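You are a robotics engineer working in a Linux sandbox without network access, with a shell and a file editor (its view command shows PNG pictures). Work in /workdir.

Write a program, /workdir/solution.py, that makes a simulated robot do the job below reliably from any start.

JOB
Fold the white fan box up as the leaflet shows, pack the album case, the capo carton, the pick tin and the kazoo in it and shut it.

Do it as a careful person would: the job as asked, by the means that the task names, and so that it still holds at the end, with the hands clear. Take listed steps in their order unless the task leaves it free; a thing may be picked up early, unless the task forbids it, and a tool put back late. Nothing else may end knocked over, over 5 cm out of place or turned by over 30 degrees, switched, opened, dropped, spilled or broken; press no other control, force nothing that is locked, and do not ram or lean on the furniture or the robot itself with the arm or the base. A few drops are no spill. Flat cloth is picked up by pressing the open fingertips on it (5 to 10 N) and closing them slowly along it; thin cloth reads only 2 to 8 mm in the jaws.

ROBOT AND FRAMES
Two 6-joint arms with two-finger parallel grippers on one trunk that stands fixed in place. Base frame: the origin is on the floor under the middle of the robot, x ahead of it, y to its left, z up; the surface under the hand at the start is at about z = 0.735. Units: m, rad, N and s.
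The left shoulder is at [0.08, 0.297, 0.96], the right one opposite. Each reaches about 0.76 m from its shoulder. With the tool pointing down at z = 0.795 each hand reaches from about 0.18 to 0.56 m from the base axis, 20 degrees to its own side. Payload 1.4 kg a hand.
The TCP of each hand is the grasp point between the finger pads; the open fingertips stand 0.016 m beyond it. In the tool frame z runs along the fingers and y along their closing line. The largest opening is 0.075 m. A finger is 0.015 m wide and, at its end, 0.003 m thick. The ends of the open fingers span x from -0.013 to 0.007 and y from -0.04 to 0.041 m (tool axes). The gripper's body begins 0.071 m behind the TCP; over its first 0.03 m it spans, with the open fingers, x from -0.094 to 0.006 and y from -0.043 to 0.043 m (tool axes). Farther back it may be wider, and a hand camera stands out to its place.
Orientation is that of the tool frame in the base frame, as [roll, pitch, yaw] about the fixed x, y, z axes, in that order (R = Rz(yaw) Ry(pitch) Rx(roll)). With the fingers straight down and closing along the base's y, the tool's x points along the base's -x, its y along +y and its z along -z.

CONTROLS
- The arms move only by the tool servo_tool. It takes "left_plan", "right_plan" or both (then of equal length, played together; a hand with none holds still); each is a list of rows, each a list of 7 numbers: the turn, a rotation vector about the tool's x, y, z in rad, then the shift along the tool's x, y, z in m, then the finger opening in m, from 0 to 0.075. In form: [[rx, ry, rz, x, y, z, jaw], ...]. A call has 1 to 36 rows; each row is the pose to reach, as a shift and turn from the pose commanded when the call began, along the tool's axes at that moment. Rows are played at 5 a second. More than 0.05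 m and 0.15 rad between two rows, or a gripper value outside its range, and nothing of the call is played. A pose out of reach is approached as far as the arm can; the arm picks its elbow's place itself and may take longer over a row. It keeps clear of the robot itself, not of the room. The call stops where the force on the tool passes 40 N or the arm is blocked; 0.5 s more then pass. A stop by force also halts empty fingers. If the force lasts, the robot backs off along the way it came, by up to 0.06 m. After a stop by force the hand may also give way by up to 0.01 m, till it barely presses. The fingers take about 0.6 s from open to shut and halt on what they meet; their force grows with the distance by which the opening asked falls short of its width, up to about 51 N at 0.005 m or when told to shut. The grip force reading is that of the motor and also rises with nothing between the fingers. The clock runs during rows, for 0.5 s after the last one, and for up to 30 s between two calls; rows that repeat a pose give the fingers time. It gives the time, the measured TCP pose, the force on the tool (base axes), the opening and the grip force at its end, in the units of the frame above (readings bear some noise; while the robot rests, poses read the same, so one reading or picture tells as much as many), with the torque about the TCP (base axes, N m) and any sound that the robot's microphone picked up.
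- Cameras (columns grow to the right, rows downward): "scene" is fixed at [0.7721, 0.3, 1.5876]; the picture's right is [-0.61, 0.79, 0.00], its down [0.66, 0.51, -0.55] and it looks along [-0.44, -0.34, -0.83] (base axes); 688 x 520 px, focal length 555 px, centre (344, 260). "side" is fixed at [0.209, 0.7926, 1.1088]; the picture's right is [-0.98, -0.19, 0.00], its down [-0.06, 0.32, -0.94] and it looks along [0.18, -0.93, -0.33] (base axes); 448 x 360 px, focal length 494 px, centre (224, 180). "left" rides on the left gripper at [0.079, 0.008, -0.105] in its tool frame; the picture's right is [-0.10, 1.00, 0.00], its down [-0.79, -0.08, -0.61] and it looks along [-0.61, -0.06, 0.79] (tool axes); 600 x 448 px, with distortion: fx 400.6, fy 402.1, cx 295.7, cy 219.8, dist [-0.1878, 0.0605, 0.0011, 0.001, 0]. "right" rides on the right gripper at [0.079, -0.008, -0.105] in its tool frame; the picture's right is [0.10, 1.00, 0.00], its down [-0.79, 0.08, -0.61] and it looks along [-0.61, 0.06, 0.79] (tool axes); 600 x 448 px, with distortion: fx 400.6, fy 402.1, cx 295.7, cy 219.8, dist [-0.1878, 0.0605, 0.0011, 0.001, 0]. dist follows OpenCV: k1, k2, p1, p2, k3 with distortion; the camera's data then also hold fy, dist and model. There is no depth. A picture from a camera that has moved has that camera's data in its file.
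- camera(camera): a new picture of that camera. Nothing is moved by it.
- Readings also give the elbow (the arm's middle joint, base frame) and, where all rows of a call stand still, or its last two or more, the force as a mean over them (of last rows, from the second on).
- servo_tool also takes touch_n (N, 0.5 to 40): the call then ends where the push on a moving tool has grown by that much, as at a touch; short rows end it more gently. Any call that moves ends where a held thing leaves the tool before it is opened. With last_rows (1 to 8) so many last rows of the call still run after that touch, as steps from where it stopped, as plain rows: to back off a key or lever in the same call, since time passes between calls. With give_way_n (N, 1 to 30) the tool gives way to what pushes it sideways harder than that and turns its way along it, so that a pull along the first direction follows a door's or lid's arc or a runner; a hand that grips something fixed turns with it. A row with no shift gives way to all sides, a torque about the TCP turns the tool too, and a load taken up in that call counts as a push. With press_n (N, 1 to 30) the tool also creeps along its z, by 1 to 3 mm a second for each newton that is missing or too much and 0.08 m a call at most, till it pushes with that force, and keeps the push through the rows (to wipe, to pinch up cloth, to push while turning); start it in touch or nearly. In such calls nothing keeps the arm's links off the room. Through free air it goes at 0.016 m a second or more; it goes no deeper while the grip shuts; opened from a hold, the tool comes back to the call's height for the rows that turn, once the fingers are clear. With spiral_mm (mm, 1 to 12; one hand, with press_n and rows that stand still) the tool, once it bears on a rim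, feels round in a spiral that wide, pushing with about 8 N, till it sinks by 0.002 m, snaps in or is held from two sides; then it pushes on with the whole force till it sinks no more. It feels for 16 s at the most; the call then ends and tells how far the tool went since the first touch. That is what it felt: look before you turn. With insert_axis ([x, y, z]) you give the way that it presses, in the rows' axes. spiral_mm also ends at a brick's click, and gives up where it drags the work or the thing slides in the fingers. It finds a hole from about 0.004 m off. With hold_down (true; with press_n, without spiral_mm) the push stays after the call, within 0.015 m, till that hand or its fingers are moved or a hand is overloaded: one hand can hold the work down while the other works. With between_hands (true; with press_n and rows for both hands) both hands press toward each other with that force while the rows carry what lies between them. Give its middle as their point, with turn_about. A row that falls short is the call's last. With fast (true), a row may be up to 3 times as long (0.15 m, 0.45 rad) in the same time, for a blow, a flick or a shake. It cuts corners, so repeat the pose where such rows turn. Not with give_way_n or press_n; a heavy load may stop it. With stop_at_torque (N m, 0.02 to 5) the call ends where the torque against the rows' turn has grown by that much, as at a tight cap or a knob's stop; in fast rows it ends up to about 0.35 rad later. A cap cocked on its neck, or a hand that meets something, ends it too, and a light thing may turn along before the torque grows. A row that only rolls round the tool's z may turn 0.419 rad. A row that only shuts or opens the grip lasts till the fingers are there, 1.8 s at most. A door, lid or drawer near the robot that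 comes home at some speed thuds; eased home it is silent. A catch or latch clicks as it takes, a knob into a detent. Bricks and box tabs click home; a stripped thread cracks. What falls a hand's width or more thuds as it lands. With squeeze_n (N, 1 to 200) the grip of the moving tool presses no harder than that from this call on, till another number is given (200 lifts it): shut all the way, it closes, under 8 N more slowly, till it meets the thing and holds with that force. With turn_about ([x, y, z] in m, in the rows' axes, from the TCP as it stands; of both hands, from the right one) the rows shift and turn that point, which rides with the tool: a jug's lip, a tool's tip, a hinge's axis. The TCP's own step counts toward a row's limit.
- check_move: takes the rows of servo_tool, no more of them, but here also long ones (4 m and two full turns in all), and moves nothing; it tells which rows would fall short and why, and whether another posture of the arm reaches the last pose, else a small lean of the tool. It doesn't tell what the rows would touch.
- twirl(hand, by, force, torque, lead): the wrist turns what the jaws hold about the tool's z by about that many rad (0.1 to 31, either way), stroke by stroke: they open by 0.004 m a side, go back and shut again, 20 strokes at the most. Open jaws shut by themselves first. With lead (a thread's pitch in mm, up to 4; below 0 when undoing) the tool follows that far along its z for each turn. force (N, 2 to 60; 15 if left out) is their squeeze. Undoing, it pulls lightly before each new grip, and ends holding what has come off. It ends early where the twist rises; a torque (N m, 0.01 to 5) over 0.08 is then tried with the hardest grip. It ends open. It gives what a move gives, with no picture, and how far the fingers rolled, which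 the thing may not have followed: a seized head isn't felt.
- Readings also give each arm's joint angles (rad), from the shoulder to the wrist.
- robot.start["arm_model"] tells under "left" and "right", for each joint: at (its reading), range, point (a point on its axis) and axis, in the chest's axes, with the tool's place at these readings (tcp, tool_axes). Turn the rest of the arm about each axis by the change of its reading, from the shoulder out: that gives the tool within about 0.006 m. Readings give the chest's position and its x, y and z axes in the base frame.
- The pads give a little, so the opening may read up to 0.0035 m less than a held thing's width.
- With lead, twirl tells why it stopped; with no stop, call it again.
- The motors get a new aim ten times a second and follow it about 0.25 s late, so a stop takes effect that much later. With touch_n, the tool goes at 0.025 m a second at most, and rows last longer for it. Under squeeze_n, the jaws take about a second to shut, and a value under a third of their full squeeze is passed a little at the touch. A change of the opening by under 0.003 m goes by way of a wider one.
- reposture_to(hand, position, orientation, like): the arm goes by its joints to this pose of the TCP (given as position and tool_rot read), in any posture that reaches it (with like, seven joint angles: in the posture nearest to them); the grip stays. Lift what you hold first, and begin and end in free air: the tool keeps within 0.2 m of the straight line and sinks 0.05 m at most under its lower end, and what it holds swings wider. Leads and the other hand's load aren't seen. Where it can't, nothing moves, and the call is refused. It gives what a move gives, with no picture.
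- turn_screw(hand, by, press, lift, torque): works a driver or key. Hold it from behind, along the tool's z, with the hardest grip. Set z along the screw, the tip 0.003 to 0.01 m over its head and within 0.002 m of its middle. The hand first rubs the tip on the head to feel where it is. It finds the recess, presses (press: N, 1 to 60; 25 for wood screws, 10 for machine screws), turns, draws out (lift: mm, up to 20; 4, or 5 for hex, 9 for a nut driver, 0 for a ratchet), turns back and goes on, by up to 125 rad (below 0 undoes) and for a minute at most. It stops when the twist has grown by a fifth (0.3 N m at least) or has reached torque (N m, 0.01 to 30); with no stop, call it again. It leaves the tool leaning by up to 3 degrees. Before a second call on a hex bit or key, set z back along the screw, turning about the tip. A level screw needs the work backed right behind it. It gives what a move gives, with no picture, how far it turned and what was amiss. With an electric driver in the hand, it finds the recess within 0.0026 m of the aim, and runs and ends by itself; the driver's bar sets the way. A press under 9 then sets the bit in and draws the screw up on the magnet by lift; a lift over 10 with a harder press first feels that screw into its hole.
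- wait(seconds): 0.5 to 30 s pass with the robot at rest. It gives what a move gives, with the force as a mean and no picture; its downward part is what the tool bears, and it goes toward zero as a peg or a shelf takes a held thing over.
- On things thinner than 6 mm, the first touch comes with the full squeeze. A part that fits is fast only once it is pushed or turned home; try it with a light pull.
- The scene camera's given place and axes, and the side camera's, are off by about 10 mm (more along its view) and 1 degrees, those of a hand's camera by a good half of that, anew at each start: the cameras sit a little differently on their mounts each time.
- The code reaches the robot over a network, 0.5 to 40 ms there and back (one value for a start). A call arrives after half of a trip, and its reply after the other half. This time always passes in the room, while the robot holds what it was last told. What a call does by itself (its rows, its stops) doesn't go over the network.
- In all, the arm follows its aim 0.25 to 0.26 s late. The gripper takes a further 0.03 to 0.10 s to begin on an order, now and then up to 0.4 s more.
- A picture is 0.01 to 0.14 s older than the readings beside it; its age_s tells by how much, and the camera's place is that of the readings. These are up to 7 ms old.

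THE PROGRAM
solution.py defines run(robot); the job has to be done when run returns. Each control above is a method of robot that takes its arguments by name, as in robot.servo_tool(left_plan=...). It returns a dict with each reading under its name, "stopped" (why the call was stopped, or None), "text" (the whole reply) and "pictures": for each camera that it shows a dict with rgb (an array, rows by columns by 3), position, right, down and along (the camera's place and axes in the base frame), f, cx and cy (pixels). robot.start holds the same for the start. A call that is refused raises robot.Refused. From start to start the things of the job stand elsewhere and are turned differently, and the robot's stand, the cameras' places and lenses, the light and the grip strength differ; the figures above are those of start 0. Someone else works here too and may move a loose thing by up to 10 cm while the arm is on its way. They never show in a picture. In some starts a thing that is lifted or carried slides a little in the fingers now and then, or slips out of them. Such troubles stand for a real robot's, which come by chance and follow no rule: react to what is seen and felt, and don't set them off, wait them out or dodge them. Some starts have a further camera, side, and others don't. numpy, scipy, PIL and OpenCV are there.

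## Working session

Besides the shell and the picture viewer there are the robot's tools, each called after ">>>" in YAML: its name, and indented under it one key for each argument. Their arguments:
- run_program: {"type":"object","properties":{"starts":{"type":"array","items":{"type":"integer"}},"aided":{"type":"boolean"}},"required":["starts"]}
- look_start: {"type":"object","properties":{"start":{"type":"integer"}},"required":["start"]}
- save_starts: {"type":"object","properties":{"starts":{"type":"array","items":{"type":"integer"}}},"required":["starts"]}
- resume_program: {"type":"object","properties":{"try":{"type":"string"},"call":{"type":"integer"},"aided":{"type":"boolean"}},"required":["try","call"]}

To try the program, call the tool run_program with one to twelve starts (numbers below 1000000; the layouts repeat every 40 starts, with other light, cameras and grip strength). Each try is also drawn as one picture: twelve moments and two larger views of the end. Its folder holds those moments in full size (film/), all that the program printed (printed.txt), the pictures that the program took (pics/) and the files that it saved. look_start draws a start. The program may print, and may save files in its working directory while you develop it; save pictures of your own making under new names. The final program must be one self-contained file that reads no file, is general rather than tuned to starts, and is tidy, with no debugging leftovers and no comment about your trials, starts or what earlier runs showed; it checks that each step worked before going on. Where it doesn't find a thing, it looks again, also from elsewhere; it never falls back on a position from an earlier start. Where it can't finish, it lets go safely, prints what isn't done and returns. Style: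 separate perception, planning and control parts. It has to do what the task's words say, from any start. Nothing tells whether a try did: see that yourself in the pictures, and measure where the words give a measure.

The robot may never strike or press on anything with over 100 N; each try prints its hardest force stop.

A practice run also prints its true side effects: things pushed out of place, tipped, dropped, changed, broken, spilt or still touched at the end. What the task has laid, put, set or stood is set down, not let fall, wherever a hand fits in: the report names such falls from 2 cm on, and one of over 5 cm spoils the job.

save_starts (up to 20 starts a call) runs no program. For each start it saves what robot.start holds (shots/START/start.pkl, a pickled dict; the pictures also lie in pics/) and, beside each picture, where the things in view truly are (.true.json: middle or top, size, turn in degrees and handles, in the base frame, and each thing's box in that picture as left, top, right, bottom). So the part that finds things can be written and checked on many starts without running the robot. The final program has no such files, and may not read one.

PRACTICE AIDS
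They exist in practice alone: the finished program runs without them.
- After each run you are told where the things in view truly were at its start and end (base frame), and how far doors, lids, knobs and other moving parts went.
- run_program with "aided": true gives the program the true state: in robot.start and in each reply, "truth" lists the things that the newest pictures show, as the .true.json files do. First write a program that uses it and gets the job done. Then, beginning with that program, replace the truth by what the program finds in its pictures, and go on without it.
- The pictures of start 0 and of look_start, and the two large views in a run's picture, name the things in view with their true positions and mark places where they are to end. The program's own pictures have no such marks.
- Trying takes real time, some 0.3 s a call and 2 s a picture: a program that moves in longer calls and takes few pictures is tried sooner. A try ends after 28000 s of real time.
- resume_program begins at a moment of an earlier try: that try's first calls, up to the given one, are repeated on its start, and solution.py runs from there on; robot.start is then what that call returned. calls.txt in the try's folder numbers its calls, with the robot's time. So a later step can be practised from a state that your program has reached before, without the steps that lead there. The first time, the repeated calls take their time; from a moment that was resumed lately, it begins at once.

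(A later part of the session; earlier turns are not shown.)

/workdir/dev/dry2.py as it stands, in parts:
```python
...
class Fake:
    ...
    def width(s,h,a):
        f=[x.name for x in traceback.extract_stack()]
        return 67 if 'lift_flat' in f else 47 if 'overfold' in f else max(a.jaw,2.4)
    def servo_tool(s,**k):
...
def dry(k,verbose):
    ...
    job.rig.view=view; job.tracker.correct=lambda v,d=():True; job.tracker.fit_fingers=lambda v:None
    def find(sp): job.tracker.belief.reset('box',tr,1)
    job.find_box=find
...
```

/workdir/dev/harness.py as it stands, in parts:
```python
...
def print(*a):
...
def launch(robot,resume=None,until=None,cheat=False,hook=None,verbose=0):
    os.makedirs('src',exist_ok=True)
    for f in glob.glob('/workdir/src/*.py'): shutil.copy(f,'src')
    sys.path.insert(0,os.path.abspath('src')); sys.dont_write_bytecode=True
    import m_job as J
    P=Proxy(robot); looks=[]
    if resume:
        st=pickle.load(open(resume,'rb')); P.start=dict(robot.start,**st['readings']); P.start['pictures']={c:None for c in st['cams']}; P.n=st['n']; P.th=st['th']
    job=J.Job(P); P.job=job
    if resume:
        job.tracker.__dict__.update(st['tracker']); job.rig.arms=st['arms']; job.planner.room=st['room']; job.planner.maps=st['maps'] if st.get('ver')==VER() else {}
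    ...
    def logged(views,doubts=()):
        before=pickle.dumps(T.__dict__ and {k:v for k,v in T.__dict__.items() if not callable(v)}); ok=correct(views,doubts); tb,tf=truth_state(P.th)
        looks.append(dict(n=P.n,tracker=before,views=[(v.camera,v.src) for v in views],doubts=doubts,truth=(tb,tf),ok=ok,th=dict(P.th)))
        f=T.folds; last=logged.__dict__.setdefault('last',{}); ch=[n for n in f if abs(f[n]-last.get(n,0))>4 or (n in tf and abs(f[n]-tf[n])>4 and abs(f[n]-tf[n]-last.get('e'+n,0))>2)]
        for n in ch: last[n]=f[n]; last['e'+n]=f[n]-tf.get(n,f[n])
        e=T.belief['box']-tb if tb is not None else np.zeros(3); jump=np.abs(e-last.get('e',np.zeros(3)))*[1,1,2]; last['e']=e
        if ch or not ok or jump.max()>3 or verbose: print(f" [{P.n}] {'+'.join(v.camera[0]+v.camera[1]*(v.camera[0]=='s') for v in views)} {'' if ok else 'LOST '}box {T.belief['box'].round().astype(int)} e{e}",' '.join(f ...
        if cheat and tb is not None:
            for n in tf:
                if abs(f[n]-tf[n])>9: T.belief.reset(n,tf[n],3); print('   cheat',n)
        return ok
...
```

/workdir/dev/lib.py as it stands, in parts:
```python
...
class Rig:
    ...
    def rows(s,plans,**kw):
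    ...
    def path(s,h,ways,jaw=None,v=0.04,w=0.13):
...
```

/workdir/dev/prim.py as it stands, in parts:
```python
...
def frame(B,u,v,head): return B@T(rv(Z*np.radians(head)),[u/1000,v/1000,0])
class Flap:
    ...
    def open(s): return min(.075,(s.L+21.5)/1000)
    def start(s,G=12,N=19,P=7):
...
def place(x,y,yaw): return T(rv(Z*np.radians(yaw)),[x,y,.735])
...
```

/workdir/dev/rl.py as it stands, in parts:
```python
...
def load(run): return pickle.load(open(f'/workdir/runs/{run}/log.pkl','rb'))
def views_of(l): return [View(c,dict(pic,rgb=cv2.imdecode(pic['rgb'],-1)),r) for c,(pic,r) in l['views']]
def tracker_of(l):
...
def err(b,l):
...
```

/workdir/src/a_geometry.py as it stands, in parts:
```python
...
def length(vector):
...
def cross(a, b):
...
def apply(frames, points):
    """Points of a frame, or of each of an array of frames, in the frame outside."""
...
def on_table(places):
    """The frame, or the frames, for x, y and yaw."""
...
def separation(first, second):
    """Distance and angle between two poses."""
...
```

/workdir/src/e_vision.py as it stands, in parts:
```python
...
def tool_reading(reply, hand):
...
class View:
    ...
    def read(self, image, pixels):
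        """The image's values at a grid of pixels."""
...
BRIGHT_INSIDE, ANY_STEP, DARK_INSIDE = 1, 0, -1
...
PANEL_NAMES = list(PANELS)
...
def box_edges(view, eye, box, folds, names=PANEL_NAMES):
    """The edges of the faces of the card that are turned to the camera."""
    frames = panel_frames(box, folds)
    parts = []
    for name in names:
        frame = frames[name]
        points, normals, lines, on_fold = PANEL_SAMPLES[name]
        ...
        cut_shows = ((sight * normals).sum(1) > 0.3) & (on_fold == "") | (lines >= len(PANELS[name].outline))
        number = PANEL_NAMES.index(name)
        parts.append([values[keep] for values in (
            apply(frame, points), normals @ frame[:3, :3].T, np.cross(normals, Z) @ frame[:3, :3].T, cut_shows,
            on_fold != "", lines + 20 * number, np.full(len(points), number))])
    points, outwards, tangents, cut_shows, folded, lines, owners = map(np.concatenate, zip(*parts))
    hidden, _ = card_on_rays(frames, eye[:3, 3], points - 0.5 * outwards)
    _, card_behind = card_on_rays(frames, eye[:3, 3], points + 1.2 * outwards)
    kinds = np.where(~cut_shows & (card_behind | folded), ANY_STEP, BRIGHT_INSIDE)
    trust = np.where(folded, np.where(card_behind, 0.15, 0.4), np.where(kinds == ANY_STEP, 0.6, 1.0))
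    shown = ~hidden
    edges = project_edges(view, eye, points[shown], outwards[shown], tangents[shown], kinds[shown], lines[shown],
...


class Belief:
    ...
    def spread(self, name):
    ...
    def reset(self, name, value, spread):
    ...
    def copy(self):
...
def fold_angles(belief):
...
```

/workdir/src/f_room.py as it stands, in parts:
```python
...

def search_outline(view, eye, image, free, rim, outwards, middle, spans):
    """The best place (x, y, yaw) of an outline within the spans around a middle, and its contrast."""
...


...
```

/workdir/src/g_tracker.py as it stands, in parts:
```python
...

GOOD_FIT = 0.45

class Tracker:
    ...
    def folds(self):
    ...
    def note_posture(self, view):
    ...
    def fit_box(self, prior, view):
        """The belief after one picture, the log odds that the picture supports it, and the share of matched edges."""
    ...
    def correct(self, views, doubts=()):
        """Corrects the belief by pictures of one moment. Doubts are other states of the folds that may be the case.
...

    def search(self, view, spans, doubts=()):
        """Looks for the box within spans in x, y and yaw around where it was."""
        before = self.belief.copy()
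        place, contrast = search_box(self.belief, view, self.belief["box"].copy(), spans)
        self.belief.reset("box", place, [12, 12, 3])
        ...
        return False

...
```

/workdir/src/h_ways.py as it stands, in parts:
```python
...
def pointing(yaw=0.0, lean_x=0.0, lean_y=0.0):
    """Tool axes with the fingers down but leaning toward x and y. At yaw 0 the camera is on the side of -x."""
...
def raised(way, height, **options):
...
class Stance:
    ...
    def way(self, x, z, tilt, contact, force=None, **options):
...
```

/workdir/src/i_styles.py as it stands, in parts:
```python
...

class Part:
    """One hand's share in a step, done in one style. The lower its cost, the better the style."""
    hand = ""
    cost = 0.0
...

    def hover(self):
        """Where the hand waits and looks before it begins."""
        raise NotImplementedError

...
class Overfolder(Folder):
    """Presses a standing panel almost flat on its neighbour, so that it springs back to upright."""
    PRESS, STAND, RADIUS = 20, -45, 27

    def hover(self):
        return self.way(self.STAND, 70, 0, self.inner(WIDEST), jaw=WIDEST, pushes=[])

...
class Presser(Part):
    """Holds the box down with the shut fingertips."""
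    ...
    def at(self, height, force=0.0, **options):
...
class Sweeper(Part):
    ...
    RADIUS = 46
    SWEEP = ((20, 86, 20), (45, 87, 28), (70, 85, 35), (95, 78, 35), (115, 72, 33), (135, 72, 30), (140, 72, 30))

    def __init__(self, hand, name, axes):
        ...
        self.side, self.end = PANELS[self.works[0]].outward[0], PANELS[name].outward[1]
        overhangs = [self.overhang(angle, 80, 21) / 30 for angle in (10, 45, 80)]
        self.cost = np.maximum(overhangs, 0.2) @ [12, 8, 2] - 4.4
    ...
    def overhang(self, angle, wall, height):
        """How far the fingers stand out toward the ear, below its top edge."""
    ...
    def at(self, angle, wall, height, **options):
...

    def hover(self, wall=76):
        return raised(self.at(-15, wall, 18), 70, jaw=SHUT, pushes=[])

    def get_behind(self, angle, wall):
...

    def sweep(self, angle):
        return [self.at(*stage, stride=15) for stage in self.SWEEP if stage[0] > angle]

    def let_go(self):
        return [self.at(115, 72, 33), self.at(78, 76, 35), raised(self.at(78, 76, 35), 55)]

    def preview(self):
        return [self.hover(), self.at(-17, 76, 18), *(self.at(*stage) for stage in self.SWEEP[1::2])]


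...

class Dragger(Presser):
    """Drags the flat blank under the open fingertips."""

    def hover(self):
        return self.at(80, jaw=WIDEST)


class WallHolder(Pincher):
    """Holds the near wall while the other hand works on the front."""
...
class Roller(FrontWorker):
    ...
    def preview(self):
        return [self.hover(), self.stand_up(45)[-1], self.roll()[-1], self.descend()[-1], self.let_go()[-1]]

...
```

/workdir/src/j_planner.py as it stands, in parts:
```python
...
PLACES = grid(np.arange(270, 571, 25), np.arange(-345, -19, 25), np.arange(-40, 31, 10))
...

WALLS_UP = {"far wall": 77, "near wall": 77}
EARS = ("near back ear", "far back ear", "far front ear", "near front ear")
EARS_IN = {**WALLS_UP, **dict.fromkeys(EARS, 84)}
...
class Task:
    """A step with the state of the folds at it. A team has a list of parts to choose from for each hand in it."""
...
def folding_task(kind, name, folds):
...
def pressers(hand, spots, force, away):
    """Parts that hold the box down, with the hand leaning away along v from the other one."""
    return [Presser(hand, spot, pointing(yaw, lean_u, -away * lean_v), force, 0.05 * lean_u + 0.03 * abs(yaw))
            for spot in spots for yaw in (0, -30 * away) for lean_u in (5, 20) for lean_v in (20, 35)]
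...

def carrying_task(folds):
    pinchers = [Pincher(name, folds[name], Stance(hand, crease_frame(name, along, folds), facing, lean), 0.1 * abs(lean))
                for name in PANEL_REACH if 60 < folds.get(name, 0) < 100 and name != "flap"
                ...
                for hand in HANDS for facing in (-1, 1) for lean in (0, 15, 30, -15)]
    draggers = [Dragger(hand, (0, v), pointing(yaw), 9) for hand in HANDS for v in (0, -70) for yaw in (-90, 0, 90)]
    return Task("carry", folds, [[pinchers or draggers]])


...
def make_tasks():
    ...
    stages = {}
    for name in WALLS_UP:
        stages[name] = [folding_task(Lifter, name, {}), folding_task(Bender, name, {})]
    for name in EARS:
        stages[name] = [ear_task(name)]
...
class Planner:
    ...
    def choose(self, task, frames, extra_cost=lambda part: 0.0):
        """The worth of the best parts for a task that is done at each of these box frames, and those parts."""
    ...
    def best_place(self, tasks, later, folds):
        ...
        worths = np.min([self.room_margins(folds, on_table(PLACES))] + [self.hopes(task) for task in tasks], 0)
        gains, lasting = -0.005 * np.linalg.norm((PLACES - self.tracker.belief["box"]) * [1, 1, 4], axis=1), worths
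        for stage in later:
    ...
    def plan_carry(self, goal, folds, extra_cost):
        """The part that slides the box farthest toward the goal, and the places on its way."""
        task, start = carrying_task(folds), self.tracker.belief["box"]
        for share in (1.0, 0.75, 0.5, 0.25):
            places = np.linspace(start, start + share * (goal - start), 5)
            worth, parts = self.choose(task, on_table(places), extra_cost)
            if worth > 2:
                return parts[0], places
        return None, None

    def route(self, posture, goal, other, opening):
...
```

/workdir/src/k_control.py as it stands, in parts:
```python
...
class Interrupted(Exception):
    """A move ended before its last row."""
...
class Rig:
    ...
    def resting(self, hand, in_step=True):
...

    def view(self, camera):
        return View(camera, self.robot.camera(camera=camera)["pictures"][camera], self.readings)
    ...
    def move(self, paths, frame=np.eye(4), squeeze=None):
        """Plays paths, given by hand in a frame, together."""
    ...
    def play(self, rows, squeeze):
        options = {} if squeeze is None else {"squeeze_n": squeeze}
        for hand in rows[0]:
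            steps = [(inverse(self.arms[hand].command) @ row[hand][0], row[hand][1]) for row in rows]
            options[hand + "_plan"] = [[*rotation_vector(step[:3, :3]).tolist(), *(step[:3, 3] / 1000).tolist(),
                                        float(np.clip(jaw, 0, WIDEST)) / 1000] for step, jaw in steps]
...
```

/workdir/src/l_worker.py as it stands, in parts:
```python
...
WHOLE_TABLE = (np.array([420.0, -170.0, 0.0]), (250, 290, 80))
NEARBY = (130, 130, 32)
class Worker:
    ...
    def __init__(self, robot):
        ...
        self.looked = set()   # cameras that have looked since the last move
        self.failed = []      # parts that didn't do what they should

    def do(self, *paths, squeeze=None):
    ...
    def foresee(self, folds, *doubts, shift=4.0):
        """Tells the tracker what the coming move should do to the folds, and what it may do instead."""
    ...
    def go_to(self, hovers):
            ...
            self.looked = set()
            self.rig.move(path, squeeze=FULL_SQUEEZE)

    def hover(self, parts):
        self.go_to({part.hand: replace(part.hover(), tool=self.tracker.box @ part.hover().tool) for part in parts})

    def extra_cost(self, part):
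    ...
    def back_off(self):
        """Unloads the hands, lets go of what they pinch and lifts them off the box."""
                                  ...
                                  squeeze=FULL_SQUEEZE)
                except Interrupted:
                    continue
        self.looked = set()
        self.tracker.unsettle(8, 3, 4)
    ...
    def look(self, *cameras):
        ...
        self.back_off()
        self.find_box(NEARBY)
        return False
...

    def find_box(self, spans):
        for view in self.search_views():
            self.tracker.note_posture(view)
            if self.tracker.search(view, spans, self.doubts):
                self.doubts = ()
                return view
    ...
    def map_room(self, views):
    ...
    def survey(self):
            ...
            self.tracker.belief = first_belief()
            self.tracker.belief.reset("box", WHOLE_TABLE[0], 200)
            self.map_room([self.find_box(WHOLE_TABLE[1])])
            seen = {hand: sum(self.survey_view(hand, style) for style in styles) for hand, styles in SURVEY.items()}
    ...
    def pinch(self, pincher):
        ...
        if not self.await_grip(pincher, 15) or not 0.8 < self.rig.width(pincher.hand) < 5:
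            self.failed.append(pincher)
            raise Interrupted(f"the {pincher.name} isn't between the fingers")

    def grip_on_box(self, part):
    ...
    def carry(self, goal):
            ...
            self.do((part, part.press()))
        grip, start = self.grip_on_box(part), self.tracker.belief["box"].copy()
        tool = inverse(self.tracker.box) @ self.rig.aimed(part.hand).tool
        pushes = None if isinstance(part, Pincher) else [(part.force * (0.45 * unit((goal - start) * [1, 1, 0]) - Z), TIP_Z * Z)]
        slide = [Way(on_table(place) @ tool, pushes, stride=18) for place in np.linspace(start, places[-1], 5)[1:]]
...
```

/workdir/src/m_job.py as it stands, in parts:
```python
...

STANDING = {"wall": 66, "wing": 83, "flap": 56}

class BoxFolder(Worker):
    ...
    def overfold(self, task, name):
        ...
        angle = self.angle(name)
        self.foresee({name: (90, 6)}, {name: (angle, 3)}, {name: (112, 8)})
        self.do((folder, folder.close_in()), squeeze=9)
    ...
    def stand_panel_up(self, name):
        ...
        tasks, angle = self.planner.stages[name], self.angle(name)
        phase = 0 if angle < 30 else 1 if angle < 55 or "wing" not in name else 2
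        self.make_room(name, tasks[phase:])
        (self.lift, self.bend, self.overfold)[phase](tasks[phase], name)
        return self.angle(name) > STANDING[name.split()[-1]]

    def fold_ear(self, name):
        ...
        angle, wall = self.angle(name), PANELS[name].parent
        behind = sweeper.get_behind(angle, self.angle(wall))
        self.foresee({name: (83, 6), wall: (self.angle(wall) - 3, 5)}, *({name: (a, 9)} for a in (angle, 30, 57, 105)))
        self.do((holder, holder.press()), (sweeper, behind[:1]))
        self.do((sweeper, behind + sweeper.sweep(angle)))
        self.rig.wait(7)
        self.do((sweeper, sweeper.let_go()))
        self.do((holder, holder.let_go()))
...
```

```bash
cd /workdir; sed -n 150,195p dev/prim.py; grep -l "roll90" runs/*/printed.txt | tail -8; for f in $(grep -l "roll90" runs/*/printed.txt | tail -4); do echo $f; grep -B4 -A5 "roll45" $f | cut -c1-260; done
```

```text
        for k in range(0,20,5): s.go(W[k:k+5]); s.st('lift')
        s.g.wait(4); s.go([dict(M=s.M(170,100,lam,b),F=[0,0,0]),s.M(170,140,lam,b)])
def wallgrip(B,side,v,r,t,lean,yaw=90):
    H=frame(B,91.5*side,v,0 if side>0 else 180); a=np.radians(t)
    return at(H,[r*np.cos(a),0,1.2+r*np.sin(a)],ori(0,t-90,0)@DOWN@ori(yaw*side,lean,90*side),fp(0,.001))
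def roll(B,rho,side=-1): return B@T(np.eye(3),[-side*.0915,0,0])@T(rv(-side*Y*np.radians(rho)),[0,0,0])@T(np.eye(3),[side*.0915,0,0])
def scoop(g,c,B,G,P=4):
    a0=c.pa(0.002); k=a0+[0,-.008,-.018]; lam=35; L=110.5
    g.move(right=[roll(B,16)@inv(B)@G],left=[dict(M=c.M(212,70,lam,k),jaw=.002,F=[0,0,0])]); c.st('rolled')
    c.go([c.M(212,25,lam,k),dict(M=c.M(190,25,lam,k),F=c.F(-2,0),at=k,v=.012)]); c.st('edge')
    def arc(t):
        a=np.radians(t); p=np.interp(t,[20,55],[P,0]); return dict(M=c.M(81.5+L*np.cos(a),L*np.sin(a),lam,k),F=c.F(-p*np.cos(a)-2.1*np.sin(a),-p*np.sin(a)+2.1*np.cos(a)),at=k,n=2)
    g.move(right=[dict(M=G,F=[0,0,-10],n=6)],left=[dict(arc(18),n=6)]); c.st('down')
    c.go([arc(t) for t in(25,33,42,52,62)]); c.st('60')
def flat(B): return T(rv(Z*np.arctan2(B[1,0],B[0,0])),[B[0,3],B[1,3],.735])
def rollover(g,c,track,w=.046):
    c.B=track(); a=c.pa(w); W=[dict(M=c.M(106,92,32,c.pa(.01)),F=c.F(-2.3,.6),at=a,jaw=.01,n=3),dict(M=c.M(84,97,28,a),F=c.F(-3,0),at=a,jaw=w,n=4)]
    def arc(ps,r,lam):
        p=np.radians(ps); f=(220+ps*.8)/(r-5); return dict(M=c.M(80-r*np.sin(p),57+r*np.cos(p),lam,a),F=c.F(-f*np.cos(p),-f*np.sin(p)),at=a,n=2)
    c.go(W); c.st('90')
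    for ps in ([(15,43,25),(30,43,22),(45,43,18)],[(60,43,14),(75,43,10),(90,43,5)]):
        c.B=track(); c.go([arc(*p) for p in ps]); c.st('roll%d'%ps[-1][0])
    c.B=track(); g.move(right=[dict(F=[0,0,0],n=2),dict(jaw=.035,n=3)]); c.st('free')
    c.go([dict(M=c.M(39,40,0,a),F=c.F(1,-9),at=a,n=4)]); c.st('d40')
    c.go([dict(M=c.M(40,25,0,a),F=c.F(2,-9),at=a,n=3),dict(M=c.M(40,10,0,a),F=c.F(0,-6),at=a,n=3)]); c.st('d10')
    z=c.pa(.0095)
    c.go([dict(M=c.M(73,12,0,z),F=[0,0,-4],at=z,jaw=0,n=12)],squeeze_n=20); c.st('shut')
    c.go([dict(F=[0,0,-10],at=z,n=4)],squeeze_n=50); c.st('press')
    c.go([dict(F=[0,0,0],n=2),dict(jaw=.03,n=3),c.M(73,80,0,z)],squeeze_n=200); c.st('off')
def jawover(f,xa=-42,tl=27,wend=.008,N=12,hold=6):
    g=f.g; w=.075
    settle(g,f.h,f.M(xa,60,0,f.pa(w)),jaw=w,F=[0,0,0],tol=3)
    f.go([dict(M=f.M(xa,10,0,f.pa(w)),v=.02),dict(M=f.M(xa,2,0,f.pa(w)),F=[0,0,-N],at=f.pa(w)),dict(M=f.M(xa,2,3,f.pa(.05)),jaw=.05,n=5,slow=True),f.M(xa,2,tl,f.pa(.05))],squeeze_n=20); f.st('tilt')
    for w1 in(.03,wend):
        f.go([dict(M=f.M(xa,2,tl,f.pa(w1)),F=[0,0,-N],at=f.pa(w1),jaw=w1,n=6,slow=True)],squeeze_n=20); f.st('over')
    g.wait(hold); f.st('held')
    f.go([dict(M=f.M(xa,4,tl,f.pa(w)),jaw=w,F=[0,0,0],n=6,slow=True),f.M(xa,6,5,f.pa(w)),f.M(xa,70,0,f.pa(w))],squeeze_n=200)
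def tilt(g,B,RL,RR,u=-40,top=86,P=6):
    c=fp(0,.003); A=lambda z:at(B,[-5,-112,z],RR,c); Rb=B[:3,:3]; k=fp(-.004,.001)
    def arc(t,dr=0,P=P):
        a=np.radians(t); r=np.array([0,np.cos(a),np.sin(a)]); n=np.array([0,-np.sin(a),np.cos(a)])
        p=np.array([u,-81.5,1.5])+(164.5+dr)*r+30*n; rad=unit(164.5*r+30*n); tan=np.cross(X,rad)
        return dict(M=at(B,p,RL,k),F=Rb@(-P*rad+(1.45*min(1,t/10))*tan),at=k)
    g.move(right=[dict(M=A(70),jaw=.002,F=[0,0,0])],left=[dict(M=up(arc(0,22)['M'],55),jaw=.002,F=[0,0,0])])
    g.move(right=[dict(M=A(10),v=.02),dict(M=A(2),F=[0,0,-13],at=c)],left=[dict(M=arc(0,22)['M'],v=.02)])
    g.move(left=[dict(arc(0,3,0),n=2),dict(arc(0),n=4)]); print('  touch',g.tip('left',B,k),g.tip('right',B,c),g.angles())
runs/038_start0/printed.txt
runs/039_start0/printed.txt
runs/040_start0/printed.txt
runs/042_start0/printed.txt
runs/038_start0/printed.txt
  down: w=2.4 A[ 14.1 173.8  18.8] B[ 14.1 175.8  17.4] f=[ 0.2  0.8 -1.7] box 414,-133 y-4 t0 | FW=9 IW=4 WT=5
  60: w=2.7 A[ 13.1 129.9  81.5] B[ 13.1 132.1  79.9] f=[-2.5  3.3 -0.6] box 414,-133 y-4 t0 | FW=46 IW=8 WT=9
MARK scooped call 107
  90: w=40.0 A[ 10.8  76.2 101.2] B[ 11.2 111.1  81.7] f=[-2.1  2.7  0.7] box 414,-133 y-4 t0 | FW=80 LFE=87 RFE=88
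  roll45: w=39.7 A[ 8.4 47.6 84.9] B[ 8.5 85.3 72.6] f=[-3.3  5.5  3.7] box 414,-133 y-4 t0 | FW=91 IW=13 LFE=95 RFE=102 WT=23
  roll90: w=40.0 A[ 8.7 36.5 65.6] B[ 8.9 76.3 61.6] f=[-2.7  2.8  7.6] box 414,-133 y-4 t0 | IW=66 RFE=99 WT=21
  roll135: w=40.2 A[11.3 40.1 60.4] B[11.8 80.3 58.7] f=[-2.9 -0.6 10.8] box 414,-133 y-4 t0 | IW=75 LS=80 RFE=94
  shut: w=16.5 A[12.  53.7 57.4] B[12.2 70.2 56.4] f=[-1.  -0.4 13.5] box 415,-132 y-4 t0 | FW=90 IW=97 LFE=91 LS=81 RFE=90 WT=18
  press: w=12.4 A[12.2 56.2 57.1] B[12.4 68.6 56.2] f=[-3.1  1.9 18. ] box 415,-132 y-4 t0 | IW=109 WT=12
box 415,-132 y-4 t0 | 
runs/039_start0/printed.txt
box 414,-133 y-4 t0 | FW=46 IW=8 LBE=84 LFE=84 LS=78 RBE=82 RFE=85 RS=86 WT=9
  90: w=45.9 A[ 11.8  75.9 102.9] B[ 12.6 115.8  80.2] f=[0.  2.4 0.7] box 414,-133 y-4 t0 | FW=90 LFE=91 RFE=90
  roll45: w=45.9 A[10.9 44.7 86.8] B[10.9 88.2 72.1] f=[-0.5  4.9  4.5] box 414,-133 y-4 t0 | IW=23 LFE=97 RFE=102 WT=32
  roll90: w=45.9 A[11.8 38.9 61.1] B[11.7 84.6 57. ] f=[-2.2  2.6  9.3] box 414,-133 y-4 t0 | IW=77 LFE=94 RFE=100 WT=18
  roll135: w=46.2 A[13.9 47.5 50.5] B[14.2 93.7 49.7] f=[-0.3 -4.8 12.3] box 414,-133 y-4 t0 | IW=95 LFE=89 LS=81 RFE=90
track [ 414.5 -132.9  735. ]
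  shut: w=28.1 A[13.8 60.3 48.1] B[13.7 88.4 47.5] f=[-2.5  2.5  9.8] box 415,-131 y-4 t0 | IW=107 LFE=91 LS=82
  press: w=19.2 A[13.8 66.4 47.8] B[13.5 85.6 47.3] f=[-3.8  3.9 18.3] box 415,-131 y-4 t0 | IW=115 LFE=90 LS=84 WT=21
runs/040_start0/printed.txt
box 414,-133 y-4 t0 | FW=46 IW=8 LBE=84 LFE=84 LS=78 RBE=82 RFE=85 RS=86 WT=9
  90: w=45.9 A[ 11.7  75.9 102.3] B[ 12.4 115.8  79.7] f=[-0.1  2.4  0.6] box 414,-133 y-4 t0 | FW=90 IW=6 LFE=91 RFE=90 WT=7
  roll45: w=45.9 A[10.9 45.1 86.4] B[11.  88.6 72. ] f=[-1.3  5.3  4.4] box 414,-133 y-4 t0 | IW=23 LFE=97 RFE=102 WT=32
  roll90: w=46.2 A[12.  39.2 61.8] B[11.9 85.2 57.7] f=[-0.6  1.   8.2] box 414,-133 y-4 t0 | IW=76 LFE=94 WT=19
  free: w=46.2 A[11.6 39.7 57.1] B[11.4 85.7 53.3] f=[-0.7  1.4  7. ] box 414,-133 y-4 t0 | IW=81 LS=80 RFE=95 RS=81 WT=21
  d40: w=45.9 A[12.  41.8 50.1] B[11.8 87.6 50.1] f=[-1.9  2.2 11.9] box 414,-133 y-4 t0 | IW=92 LFE=92 RFE=93 WT=19
  d10: w=46.2 A[13.3 37.5 35.8] B[13.6 83.7 35.2] f=[-2.3  2.4 12.6] box 414,-133 y-4 t0 | IW=102 LS=83 RFE=92 RS=83 WT=22
  shut: w=29.4 A[15.8 56.1 34.5] B[15.7 85.5 33.6] f=[-1.9  1.4 10. ] box 414,-133 y-4 t0 | IW=113 LFE=90 LS=85 RFE=90 RS=85 WT=29
runs/042_start0/printed.txt
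box 414,-133 y-4 t0 | FW=46 IW=8 LBE=84 LFE=84 LS=78 RBE=82 RFE=85 RS=86 WT=9
  up: w=2.7 A[ 16.4 147.7  81.8] B[ 16.3 149.9  80.2] f=[-0.2  1.9 -0.7] box 414,-133 y-4 t0 | RFE=88 RS=91
  90: w=30.0 A[11.9 83.5 86.6] B[ 12.2 108.6  70.2] f=[-0.7  2.6  2.3] box 414,-133 y-5 t0 | FW=88 IW=5 LFE=89 RFE=90 WT=6
  roll45: w=29.7 A[ 9.3 57.1 76.6] B[ 9.3 83.9 63.8] f=[0.5 6.3 4.9] box 415,-134 y-5 t0 | FW=91 IW=17 LFE=98 RFE=107 WT=36
  roll75: w=30.0 A[ 9.6 50.4 66.9] B[ 9.6 78.9 57.5] f=[-1.3  5.6 11.2] box 415,-134 y-5 t0 | LFE=104 LS=82 RFE=109 WT=60
  roll90: w=30.0 A[10.3 50.3 64.5] B[10.5 79.4 56.9] f=[-3.5  4.8 16.3] box 415,-134 y-5 t0 | WT=63
  w: w=30.0 A[10.2 50.2 64.5] B[10.4 79.2 57. ] f=[-1.6  3.6 15.8] box 415,-134 y-5 t0 | IW=16 LS=83 RFE=107 WT=65
MARK level call 114
  down: w=46.2 A[-4.2 40.9  6.5] B[-3.9 87.1  6.7] f=[-0.7 -0.4 19. ] box 414,-134 y-5 t0 | FW=88 IW=41 LFE=90 LS=90 RFE=90 WT=97
```

```bash
cd /workdir; pkill -f dry2.py; tail -n +31 dev/dry_all.txt | cut -c1-300; python - <<'E'
p='src/e_vision.py'; s=open(p).read()
s=s.replace('''        number = PANEL_NAMES.index(name)
        parts.append([values[keep] for values in (
            apply(frame, points), normals @ frame[:3, :3].T, np.cross(normals, Z) @ frame[:3, :3].T, cut_shows,
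            on_fold != "", lines + 20 * number, np.full(len(points), number))])
    points, outwards, tangents, cut_shows, folded, lines, owners = map(np.concatenate, zip(*parts))
''','''        number, in_shade = PANEL_NAMES.index(name), frame[2, 2] * np.sign(local_eye[2]) < 0.6
        parts.append([values[keep] for values in (
            apply(frame, points), normals @ frame[:3, :3].T, np.cross(normals, Z) @ frame[:3, :3].T, cut_shows,
            np.full(len(points), in_shade), on_fold != "", lines + 20 * number, np.full(len(points), number))])
    points, outwards, tangents, cut_shows, in_shade, folded, lines, owners = map(np.concatenate, zip(*parts))
''')
s=s.replace('''    kinds = np.where(~cut_shows & (card_behind | folded), ANY_STEP, BRIGHT_INSIDE)
    trust = np.where(folded, np.where(card_behind, 0.15, 0.4), np.where(kinds == ANY_STEP, 0.6, 1.0))
''','''    faint = ~cut_shows & (card_behind | folded)
    kinds = np.where(faint | in_shade, ANY_STEP, BRIGHT_INSIDE)
    trust = np.where(folded, np.where(card_behind, 0.15, 0.4), np.where(faint, 0.6, 1.0))
''')
open(p,'w').write(s)
E
cat > dev/t_track.py <<'E'
import sys; sys.path[:0]=['/workdir/dev']
from rl import *
rng=np.random.default_rng(0); G=[];B=[]
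for run in sys.argv[1:]:
    for l in load(run)['looks']:
        if l['n']<40 or l['n']>215 or l['truth'][0] is None: continue
        T=tracker_of(l); f=T.folds
        for k,a in l['truth'][1].items():
            if abs(f[k]-a)>2*T.belief.spread(k)[0]+2: T.belief.reset(k,a+rng.normal()*4,5)
        for v in views_of(l):
            T.note_posture(v); b,odds,share=T.fit_box(T.belief,v); G.append((share,odds))
            e=np.array([fold_angles(b)[k]-a for k,a in l['truth'][1].items()])
            if share<.5 or np.abs(e).max()>9: print(run,l['n'],v.camera,'%.2f %.0f'%(share,odds),err(b,l))
            p=T.belief.copy(); a=rng.uniform(0,6.3); p['box'][:]+=[*(rng.uniform(25,100)*np.array([np.cos(a),np.sin(a)])),rng.normal()*4]
            b,odds,share=T.fit_box(p,v); B.append((share,odds))
G,B=np.array(G),np.array(B); np.set_printoptions(precision=2)
print('good',len(G),np.percentile(G,[0,5,20,50],axis=0).T); print('bad',B[np.argsort(-B[:,0])[:10]].T)
E
OMP_NUM_THREADS=1 python dev/t_track.py 063_start0 063_start1
```

```text
30 e140 by170 [ 280. -201.    9.] |fw |nw >395,-220,0 |nbe |fbe |ffe |nfe |fw |iw |bw |nw |fw |f |t |l {} calls 192 pics 81 t33
31 e190 by170 [ 349. -185.  -23.] |fw |nw |nbe >420,-220,-0 |fbe |ffe >420,-195,10 |nfe |fw |iw >395,-145,10 |bw |nw |fw |f |t |l {} calls 200 pics 84 t43
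063_start0 83 right 0.47 2 [-3.5  1.6  1. ] 
063_start0 93 right 0.38 3 [-3.9  0.6  0.9] 
063_start0 118 left 0.51 27 [-3.7  2.2  0.8] ffe=84/74
063_start0 169 left 0.41 10 [-4.6  1.5  1.5] FS=84/78 ffe=88/83 nfe=88/83
063_start0 169 right 0.33 12 [-2.7  0.5  1.4] FS=88/78 ffe=88/83 nfe=88/83 WT=41/47 IW=14/20
063_start0 173 left 0.61 22 [-2.5  3.1  1.7] ffe=83/78 nfe=71/81 WT=51/42 IW=9/19
063_start0 173 right 0.52 28 [-2.3  4.2  1.7] WT=51/42 IW=9/19
063_start0 176 scene 0.45 26 [-2.1  1.2  1.3] ffe=84/78 nfe=91/81 WT=34/42 IW=-5/19
063_start0 176 left 0.29 7 [-0.9  2.9  1.3] ffe=84/78 nfe=88/81 WT=33/42 IW=-9/19
063_start0 176 right 0.49 23 [-0.5  5.6  1.8] nfe=86/81 FW=46/52
063_start0 181 scene 0.48 23 [-1.4  1.2  1.1] IW=-6/19
063_start0 181 left 0.50 15 [-1.5  3.4  1.6] WT=48/42 IW=8/19
063_start0 186 scene 0.39 17 [-0.8  1.7  0.5] NS=84/77 nfe=92/81 nbe=78/83 WT=36/42 IW=-9/19
063_start0 190 right 0.50 30 [-1.4 -0.1  0.9] NS=85/77 nfe=92/81 FW=37/50 IW=-1/19
063_start0 202 scene 0.49 29 [-0.8  1.9  0.5] fbe=80/84 nfe=88/81 IW=-7/19
063_start0 206 right 0.52 34 [-2.  -1.4  0.9] nfe=94/81 IW=-8/19
063_start0 213 scene 0.47 28 [-1.5  1.7  0.7] nfe=87/81 IW=-7/19
063_start0 213 right 0.48 25 [0.3 2.6 1.3] FW=56/50 IW=-7/19
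063_start1 91 left 0.44 13 [-4.  -6.4 -0.9] 
063_start1 119 left 0.42 15 [-3.8 -8.2 -0.6] 
063_start1 126 left 0.57 33 [-2.4 -7.5 -0.3] ffe=87/76
063_start1 167 left 0.47 29 [-6.8 -9.4 -1.4] NS=84/77 ffe=88/80 nfe=89/81 nbe=79/83 FW=55/50 IW=-1/3
063_start1 167 right 0.46 29 [ -5.8 -12.4  -1.2] ffe=85/80
063_start1 185 scene 0.67 35 [-2.2 -8.1 -0.9] ffe=88/79
063_start1 185 left 0.42 19 [ -6.1 -10.   -1.1] ffe=90/79 nfe=88/81
063_start1 185 right 0.39 14 [ -7.7 -16.9  -2.2] NS=86/77 nfe=90/81
063_start1 189 left 0.44 13 [-2.9 -7.7 -0.8] 
063_start1 199 left 0.47 15 [-2.7 -7.8 -0.8] WT=62/57 IW=23/29
063_start1 209 left 0.46 14 [-2.5 -7.7 -0.8] WT=62/57 IW=23/29
good 131 [[ 0.29  0.42  0.52  0.59]
 [ 1.73 13.06 19.94 27.74]]
bad [[  0.48   0.38   0.35   0.28   0.21   0.2    0.2    0.18   0.17   0.16]
 [ 12.23   6.71  12.45  -4.22   0.42 -11.49  -8.84  -1.09 -11.16  -9.22]]
```

```bash
cd /workdir; python dev/lc.py 063_start1 186 212 | cut -c1-250; python dev/lc.py 062_start0 50 57 | cut -c1-250;
```

```text
186 roll_inner_wall:123 t465  L tip[ -2. 205. 100.] aim[  1. 193.  98.] F[ 1. -1. -0.] w2.7 g0 R tip[-88. -75. 158.] aim[-100.  -75.  113.] F[ 1.  1. -1.] w27.0 g0 | [487. -88.  18.] e [-3. -8. -1.]  
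187 roll_inner_wall:123 t467  R tip[-99. -33. 140.] aim[-112.  -35.   92.] F[ 1. -0.  0.] w45.0 g0 | [487. -88.  18.] e [-3. -8. -1.]  
190 hold_near_wall:101 t470  L tip[ -3. 204. 101.] aim[  0. 192.  99.] F[ 1. -0.  0.] w2.7 g0 R tip[-74. -25.  71.] aim[-95. -35.  21.] F[-1. -0.  0.] w0.0 g39 | [487. -88.  18.] e [-3. -8. -1.]  
191 insist:228 t474  L tip[-14. 230. 179.] aim[-14. 224. 173.] F[-1. -0. -2.] w2.7 g0 R tip[-74. -25.  70.] aim[-95. -35.  21.] F[-2. -1.  1.] w0.0 g39 | [487. -88.  18.] e [-3. -8. -1.]  
192 insist:228 t477  R tip[-74. -55. 188.] aim[-84. -50. 140.] F[ 1.  1. -1.] w25.0 g0 | [487. -88.  18.] e [-3. -8. -1.]  
196 roll_inner_wall:123 t479  L tip[-14. 230. 180.] aim[-15. 224. 173.] F[-0. -0. -1.] w2.7 g0 R tip[-99. -32. 137.] aim[-112.  -35.   92.] F[ 1. -1.  0.] w45.0 g0 | [487. -88.  18.] e [-2. -8. -1.]  
197 roll_inner_wall:123 t481  L tip[ -4. 206. 101.] aim[  1. 193.  98.] F[-0.  0.  1.] w2.7 g0 | [487. -88.  18.] e [-2. -8. -1.]  
200 hold_near_wall:101 t484  L tip[ -4. 205. 101.] aim[  1. 193.  98.] F[-0.  0.  1.] w2.7 g0 R tip[-74. -26.  70.] aim[-95. -35.  21.] F[-1. -1. -0.] w0.0 g45 | [487. -88.  18.] e [-2. -8. -1.]  
201 insist:228 t487  L tip[-16. 230. 177.] aim[-16. 225. 173.] F[ 0. -1. -0.] w2.7 g0 | [487. -88.  18.] e [-2. -8. -1.]  
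202 insist:228 t491  R tip[-74. -55. 189.] aim[-84. -50. 140.] F[-1.  1. -1.] w25.0 g0 | [487. -88.  18.] e [-2. -8. -1.]  
206 roll_inner_wall:123 t492  R tip[-99. -32. 139.] aim[-112.  -35.   92.] F[ 1. -1.  0.] w45.0 g0 | [487. -88.  18.] e [-2. -8. -1.]  
207 roll_inner_wall:123 t494  L tip[ -3. 205. 101.] aim[  1. 193.  98.] F[1. 0. 1.] w2.7 g0 R tip[-99. -31. 139.] aim[-112.  -35.   92.] F[-0. -0. -0.] w45.0 g0 | [487. -88.  18.] e [-2. -8. -1.]  
210 hold_near_wall:101 t497  R tip[-73. -25.  70.] aim[-96. -35.  21.] F[-3.  0.  0.] w0.0 g39 | [487. -88.  18.] e [-2. -7. -1.]  
211 insist:228 t500  L tip[-15. 231. 178.] aim[-15. 225. 174.] F[-0. -1. -1.] w2.7 g0 R tip[-73. -26.  70.] aim[-96. -35.  21.] F[-2. -0.  0.] w0.0 g39 | [487. -88.  18.] e [-2. -7. -1.]  
212 insist:228 t504  R tip[-74. -54. 188.] aim[-84. -50. 140.] F[-1. -0. -2.] w25.0 g0 | [487. -88.  18.] e [-2. -7. -1.]  
50 stand_panel_up:78 t161  L tip[ 19. 455. 248.] aim[ 21. 453. 250.] F[0. 0. 0.] w75.1 g0 R tip[ 141. -123.   22.] aim[ 142. -125.   20.] F[-3.  1.  3.] w2.2 g51 | [ 394. -189.   -1.] e [-65. 125.  11.]  
51 stand_panel_up:78 t163  L tip[-127.  581.  248.] aim[-125.  579.  250.] F[ 0. -1.  0.] w75.1 g0 R tip[111.  32.  86.] aim[113.  33.  91.] F[-5. -0.  0.] w45.1 g0 | [ 394. -189.   -1.] e [-1. -4.  1.]  
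53 lift:15 t168  L tip[-125.  578.  248.] aim[-123.  576.  250.] F[ 0.  1. -0.] w75.1 g0 R tip[-120.  -18.   74.] aim[-118.  -19.   75.] F[1. 0. 1.] w75.1 g0 | [ 394. -189.   -1.] e [-1. -1.  1.]  
55 lift_flat:34 t170  L tip[-125.  577.  248.] aim[-123.  576.  250.] F[ 1.  1. -0.] w75.1 g0 R tip[-119.  -22.    4.] aim[-105.  -19.    4.] F[0. 0. 3.] w74.8 g0 | [ 394. -189.   -1.] e [-2. -1.  1.]  stopped in row 7 (right hand): the force on the 
56 insist:228 t173  R tip[-121.  -22.   84.] aim[-122.  -21.   84.] F[ 1.  0. -1.] w75.1 g0 | [ 394. -189.   -1.] e [-2. -1.  1.]  
```

```bash
cd /workdir; cat > /tmp/ed.py <<'E'
import sys
def sub(p,*pairs):
    p='/workdir/'+p if '/' in p else [f for f in __import__('glob').glob('/workdir/src/*.py') if f.split('/')[-1].startswith(p)][0]
    s=open(p).read()
    for a,b in zip(pairs[::2],pairs[1::2]):
        assert s.count(a)==1,(p,s.count(a),a[:70]); s=s.replace(a,b)
    open(p,'w').write(s)
E
cp /tmp/ed.py dev/ed.py; PYTHONPATH=dev python - <<'E'
from ed import sub
sub('g_',"GOOD_FIT = 0.45","GOOD_FIT = 0.37")
sub('k_','''            for hand in rows[0]:
                self.arms[hand] = self.resting(hand, in_step=not fell_short)
''','''            for hand in HANDS if self.readings["stopped"] else rows[0]:
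                self.arms[hand] = self.resting(hand, in_step=not fell_short)
''','''    def view(self, camera):''','''    def check_arrival(self, hand):
        """Makes sure that a hand in free air stands where it was sent."""
        distance, angle = separation(tool_reading(self.readings, hand), self.arms[hand].command)
        if distance > 22 or angle > 5:
            self.arms[hand] = self.resting(hand, in_step=False)
            raise Interrupted(f"the {hand} hand is off its way")

    def view(self, camera):''')
sub('l_','''            self.rig.move(path, squeeze=FULL_SQUEEZE)
''','''            self.rig.move(path, squeeze=FULL_SQUEEZE)
            self.rig.check_arrival(*path)
''','''        self.failed = []      # parts that didn't do what they should
''','''        self.busy = ()        # the parts that the hands are playing
        self.failed = []      # parts that didn't do what they should
''','''    def hover(self, parts):
''','''    def hover(self, parts):
        self.busy = parts
''','''            self.failed.append(pincher)
            raise''','''            raise''',
'''            if self.tracker.search(view, spans, self.doubts):
''','''            if any(self.tracker.search(view, *area, self.doubts) for area in areas):
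''','''    def find_box(self, spans):''','''    def find_box(self, *areas):''',
"self.find_box(NEARBY)","self.find_box((self.tracker.belief[\"box\"].copy(), NEARBY), WHOLE_TABLE)",
'''            self.tracker.belief.reset("box", WHOLE_TABLE[0], 200)
            self.map_room([self.find_box(WHOLE_TABLE[1])])''','''            self.map_room([self.find_box(WHOLE_TABLE)])''',
'''        grip, start = self.grip_on_box(part), self.tracker.belief["box"].copy()
''','''        grip, start = self.grip_on_box(part), self.tracker.belief["box"].copy()
        places[:, 2] += start[2] - places[0, 2]
''')
sub('g_','''    def search(self, view, spans, doubts=()):
        """Looks for the box within spans in x, y and yaw around where it was."""''','''    def search(self, view, middle, spans, doubts=()):
        """Looks for the box within spans in x, y and yaw around a place."""''','self.belief["box"].copy(), spans)','middle, spans)')
sub('m_','''            except Interrupted:
                self.back_off()''','''            except Interrupted:
                self.failed += self.busy
                self.back_off()''',
'''STANDING = {"wall": 66, "wing": 83, "flap": 56}''','''STANDING = {"far wall": 83, "near wall": 66, "far wing": 83, "near wing": 83, "flap": 56}''',
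'''        phase = 0 if angle < 30 else 1 if angle < 55 or "wing" not in name else 2
''','''        phase = int(np.searchsorted((30, 68 if "wall" in name else 55)[:len(tasks) - 1], angle))
''','STANDING[name.split()[-1]]','STANDING[name]',
'''        self.foresee({name: (90, 6)}, {name: (angle, 3)}, {name: (112, 8)})''','''        self.foresee({name: (89, 6)}, {name: (angle, 3)}, {name: (112, 8)})''',
'''sweeper.sweep(angle)''','''sweeper.sweep(angle, lean)''','''sweeper.let_go()''','''sweeper.let_go(lean)''',
'''        behind = sweeper.get_behind(angle, self.angle(wall))
        self.foresee({name: (83, 6), wall: (self.angle(wall) - 3, 5)}''','''        lean = self.angle(wall)
        behind = sweeper.get_behind(angle, lean)
        self.foresee({name: (83, 6), wall: (lean - 2, 5)}''')
sub('i_','''    PRESS, STAND, RADIUS = 20, -45, 27

    def hover(self):
        return self.way(self.STAND,''','''    PRESS, RADIUS = 20, 27

    def __init__(self, name, stance, cost=0.0):
        super().__init__(name, stance, cost)
        self.stand = -self.reach

    def hover(self):
        return self.way(self.STAND,''',
'''    SWEEP = ((20, 86, 20), (45, 87, 28), (70, 85, 35), (95, 78, 35), (115, 72, 33), (135, 72, 30), (140, 72, 30))
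''','''    # The ear's angle, how far its wall gives way and the height of the fingertips.
    SWEEP = ((20, 9, 20), (45, 10, 28), (70, 8, 35), (95, 1, 35), (115, -5, 33), (135, -5, 30), (140, -5, 30))
''','''    def hover(self, wall=76):
        return raised(self.at(-15, wall, 18), 70''','''    def hover(self):
        return raised(self.at(-15, WALLS_UP[self.works[0]], 18), 70''',
'''    def sweep(self, angle):
        return [self.at(*stage, stride=15) for stage in self.SWEEP if stage[0] > angle]

    def let_go(self):
        return [self.at(115, 72, 33), self.at(78, 76, 35), raised(self.at(78, 76, 35), 55)]

    def preview(self):
        return [self.hover(), self.at(-17, 76, 18), *(self.at(*stage) for stage in self.SWEEP[1::2])]
''','''    def sweep(self, angle, wall):
        return [self.at(ear, min(wall + give, 91), height, stride=15) for ear, give, height in self.SWEEP if ear > angle]

    def let_go(self, wall):
        clear = self.at(78, wall - 1, 35)
        return [self.at(115, wall - 5, 33), clear, raised(clear, 55)]

    def preview(self):
        wall = WALLS_UP[self.works[0]]
        return [self.hover(), self.at(-17, wall, 18), *self.sweep(0, wall)[1::2]]
''','''

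class Part:''','''
WALLS_UP = {"far wall": 88, "near wall": 77}


class Part:''','self.overhang(angle, 80, 21)','self.overhang(angle, WALLS_UP[self.works[0]] + 3, 21)')
s=open('src/i_styles.py').read().replace('self.STAND','self.stand'); open('src/i_styles.py','w').write(s)
sub('j_','''WALLS_UP = {"far wall": 77, "near wall": 77}
''','','''    for name in WALLS_UP:
        stages[name] = [folding_task(Lifter, name, {}), folding_task(Bender, name, {})]
''','''    for name, kinds in (("far wall", (Lifter, Bender, Overfolder)), ("near wall", (Lifter, Bender))):
        stages[name] = [folding_task(kind, name, {}) for kind in kinds]
''','''def carrying_task(folds):
    pinchers = [''','''def pinching_task(folds):
    pinchers = [''','''    draggers = [Dragger(hand, (0, v), pointing(yaw), 9) for hand in HANDS for v in (0, -70) for yaw in (-90, 0, 90)]
    return Task("carry", folds, [[pinchers or draggers]])
''','''    return Task("Pincher", folds, [[pinchers]])


def dragging_task(folds):
    spots = [(u, v) for u, v in ((0, -40), (-35, -40), (0, -110)) if folds["base"] < 5 and folds["back wall"] < 5]
    return Task("Dragger", folds, [[[Dragger(hand, spot, pointing(yaw, lean), 10, 0.1 * lean - 0.1 * spot[0])
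                                     for hand in HANDS for spot in spots for yaw in (-90, 0, 90) for lean in (0, 20, 35)]]])
''','''        gains, lasting = -0.005''','''        if not pinching_task(folds).teams[0][0]:
            turns = np.abs(PLACES[:, 2] - self.tracker.belief["box"][2])
            worths[turns > turns.min() + 1] = -np.inf
        gains, lasting = -0.005''','''        task, start = carrying_task(folds), self.tracker.belief["box"]
        for share in (1.0, 0.75, 0.5, 0.25):
            places = np.linspace(start, start + share * (goal - start), 5)
            worth, parts = self.choose(task, on_table(places), extra_cost)
            if worth > 2:
                return parts[0], places
        return None, None
''','''        start = self.tracker.belief["box"]
        pinching, dragging = (pinching_task(folds), goal - start), (dragging_task(folds), (goal - start) * [1, 1, 0])
        for (task, step), share in ((pinching, 1), (pinching, 0.7), (dragging, 1), (pinching, 0.4), (dragging, 0.5), (pinching, 0.2)):
            places = np.linspace(start, start + share * step, 5)
            worth, parts = self.choose(task, on_table(places), extra_cost)
            if worth > 2 and length(step) > 8:
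                return parts[0], places
        return None, None
''')
sub('i_','''class Dragger(Presser):
    """Drags the flat blank under the open fingertips."""

    def hover(self):
        return self.at(80, jaw=WIDEST)


''','')
s=open('src/j_planner.py').read().replace('[Dragger(','[Presser('); open('src/j_planner.py','w').write(s)
sub('dev/dry2.py',"def find(sp):","def find(*sp):","47 if 'overfold' in f","50 if 'overfold' in f")
sub('dev/harness.py',"ok=correct(views,doubts)","ok=correct(views,doubts)")
E
cat > solution.py <<'E'
import sys; sys.path.insert(0,'/workdir/dev')
import harness
def run(robot): harness.launch(robot)
E
export OMP_NUM_THREADS=1; python dev/dry2.py 1 2 & python dev/dry2.py 0 14; wait; (nohup python dev/dry2.py 0 19 20 23 24 28 $(seq 32 39) > dev/dry_all.txt 2>&1 &)
```

```text
14 e240 by65 [ 475. -268.  -25.] |fw |nw >395,-245,-0 |nbe |fbe |ffe |nfe |fw |iw >395,-145,10 |bw |nw |fw |f |t |l {'fold_ear:arms': 10} calls 203 pics 86 t42
2 e340 by220 [ 492. -147.   33.] |nw >445,-320,33 Lifter-r(f1 l0) 24 Lifter-r(f1 l0) 25 Bender-r(f1 l20) 22 |fw Lifter-r(f-1 l0) 22 Lifter-r(f-1 l0) 24 Bender-r(f-1 l0) 24 Overfolder-r(f-1 l0) 25 |nbe Sweeper-r(y-93 24 12) Presser-l(y-1 5 -20) 22 |fbe >395,-220,0 Sweeper-r(y-90 0 12) Presser-l(y-2 5 -35) 23 |ffe Sweeper-r(y-0 12 0) Presser-l(y-7 19 -34) 12 |nfe Sweeper-r(y90 0 12) Presser-l(y-2 5 -35) 17 |fw Scooper-l(f-1 l18) WallHolder-r(f-1 l33) 24 |iw Roller-l(f-1 l34) WallHolder-r(f-1 l40) 14 TopPresser-l(f-1 l26) 18 |bw Tilter-l(f-1 l26) Presser-r(y5 14 33) 20 |nw >420,-170,10 Lifter-r(f-1 l-10) 20 Lifter-r(f-1 l-10) 21 Bender-r(f-1 l-10) 24 Overfolder-r(f-1 l-10) 20 |fw Lifter-r(f1 l0) 20 Lifter-r(f1 l0) 22 Bender-r(f1 l-10) 23 Overfolder-r(f-1 l10) 14 |f Lifter-r(f1 l0) 21 Lifter-r(f1 l0) 23 Bender-r(f1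 l10) 23 |t Leveller-l(f-1 l18) 23 |l Tucker-l(f-1 l18) LidPusher-r(f-1 l30) 19 {} calls 207 pics 88 t46
```

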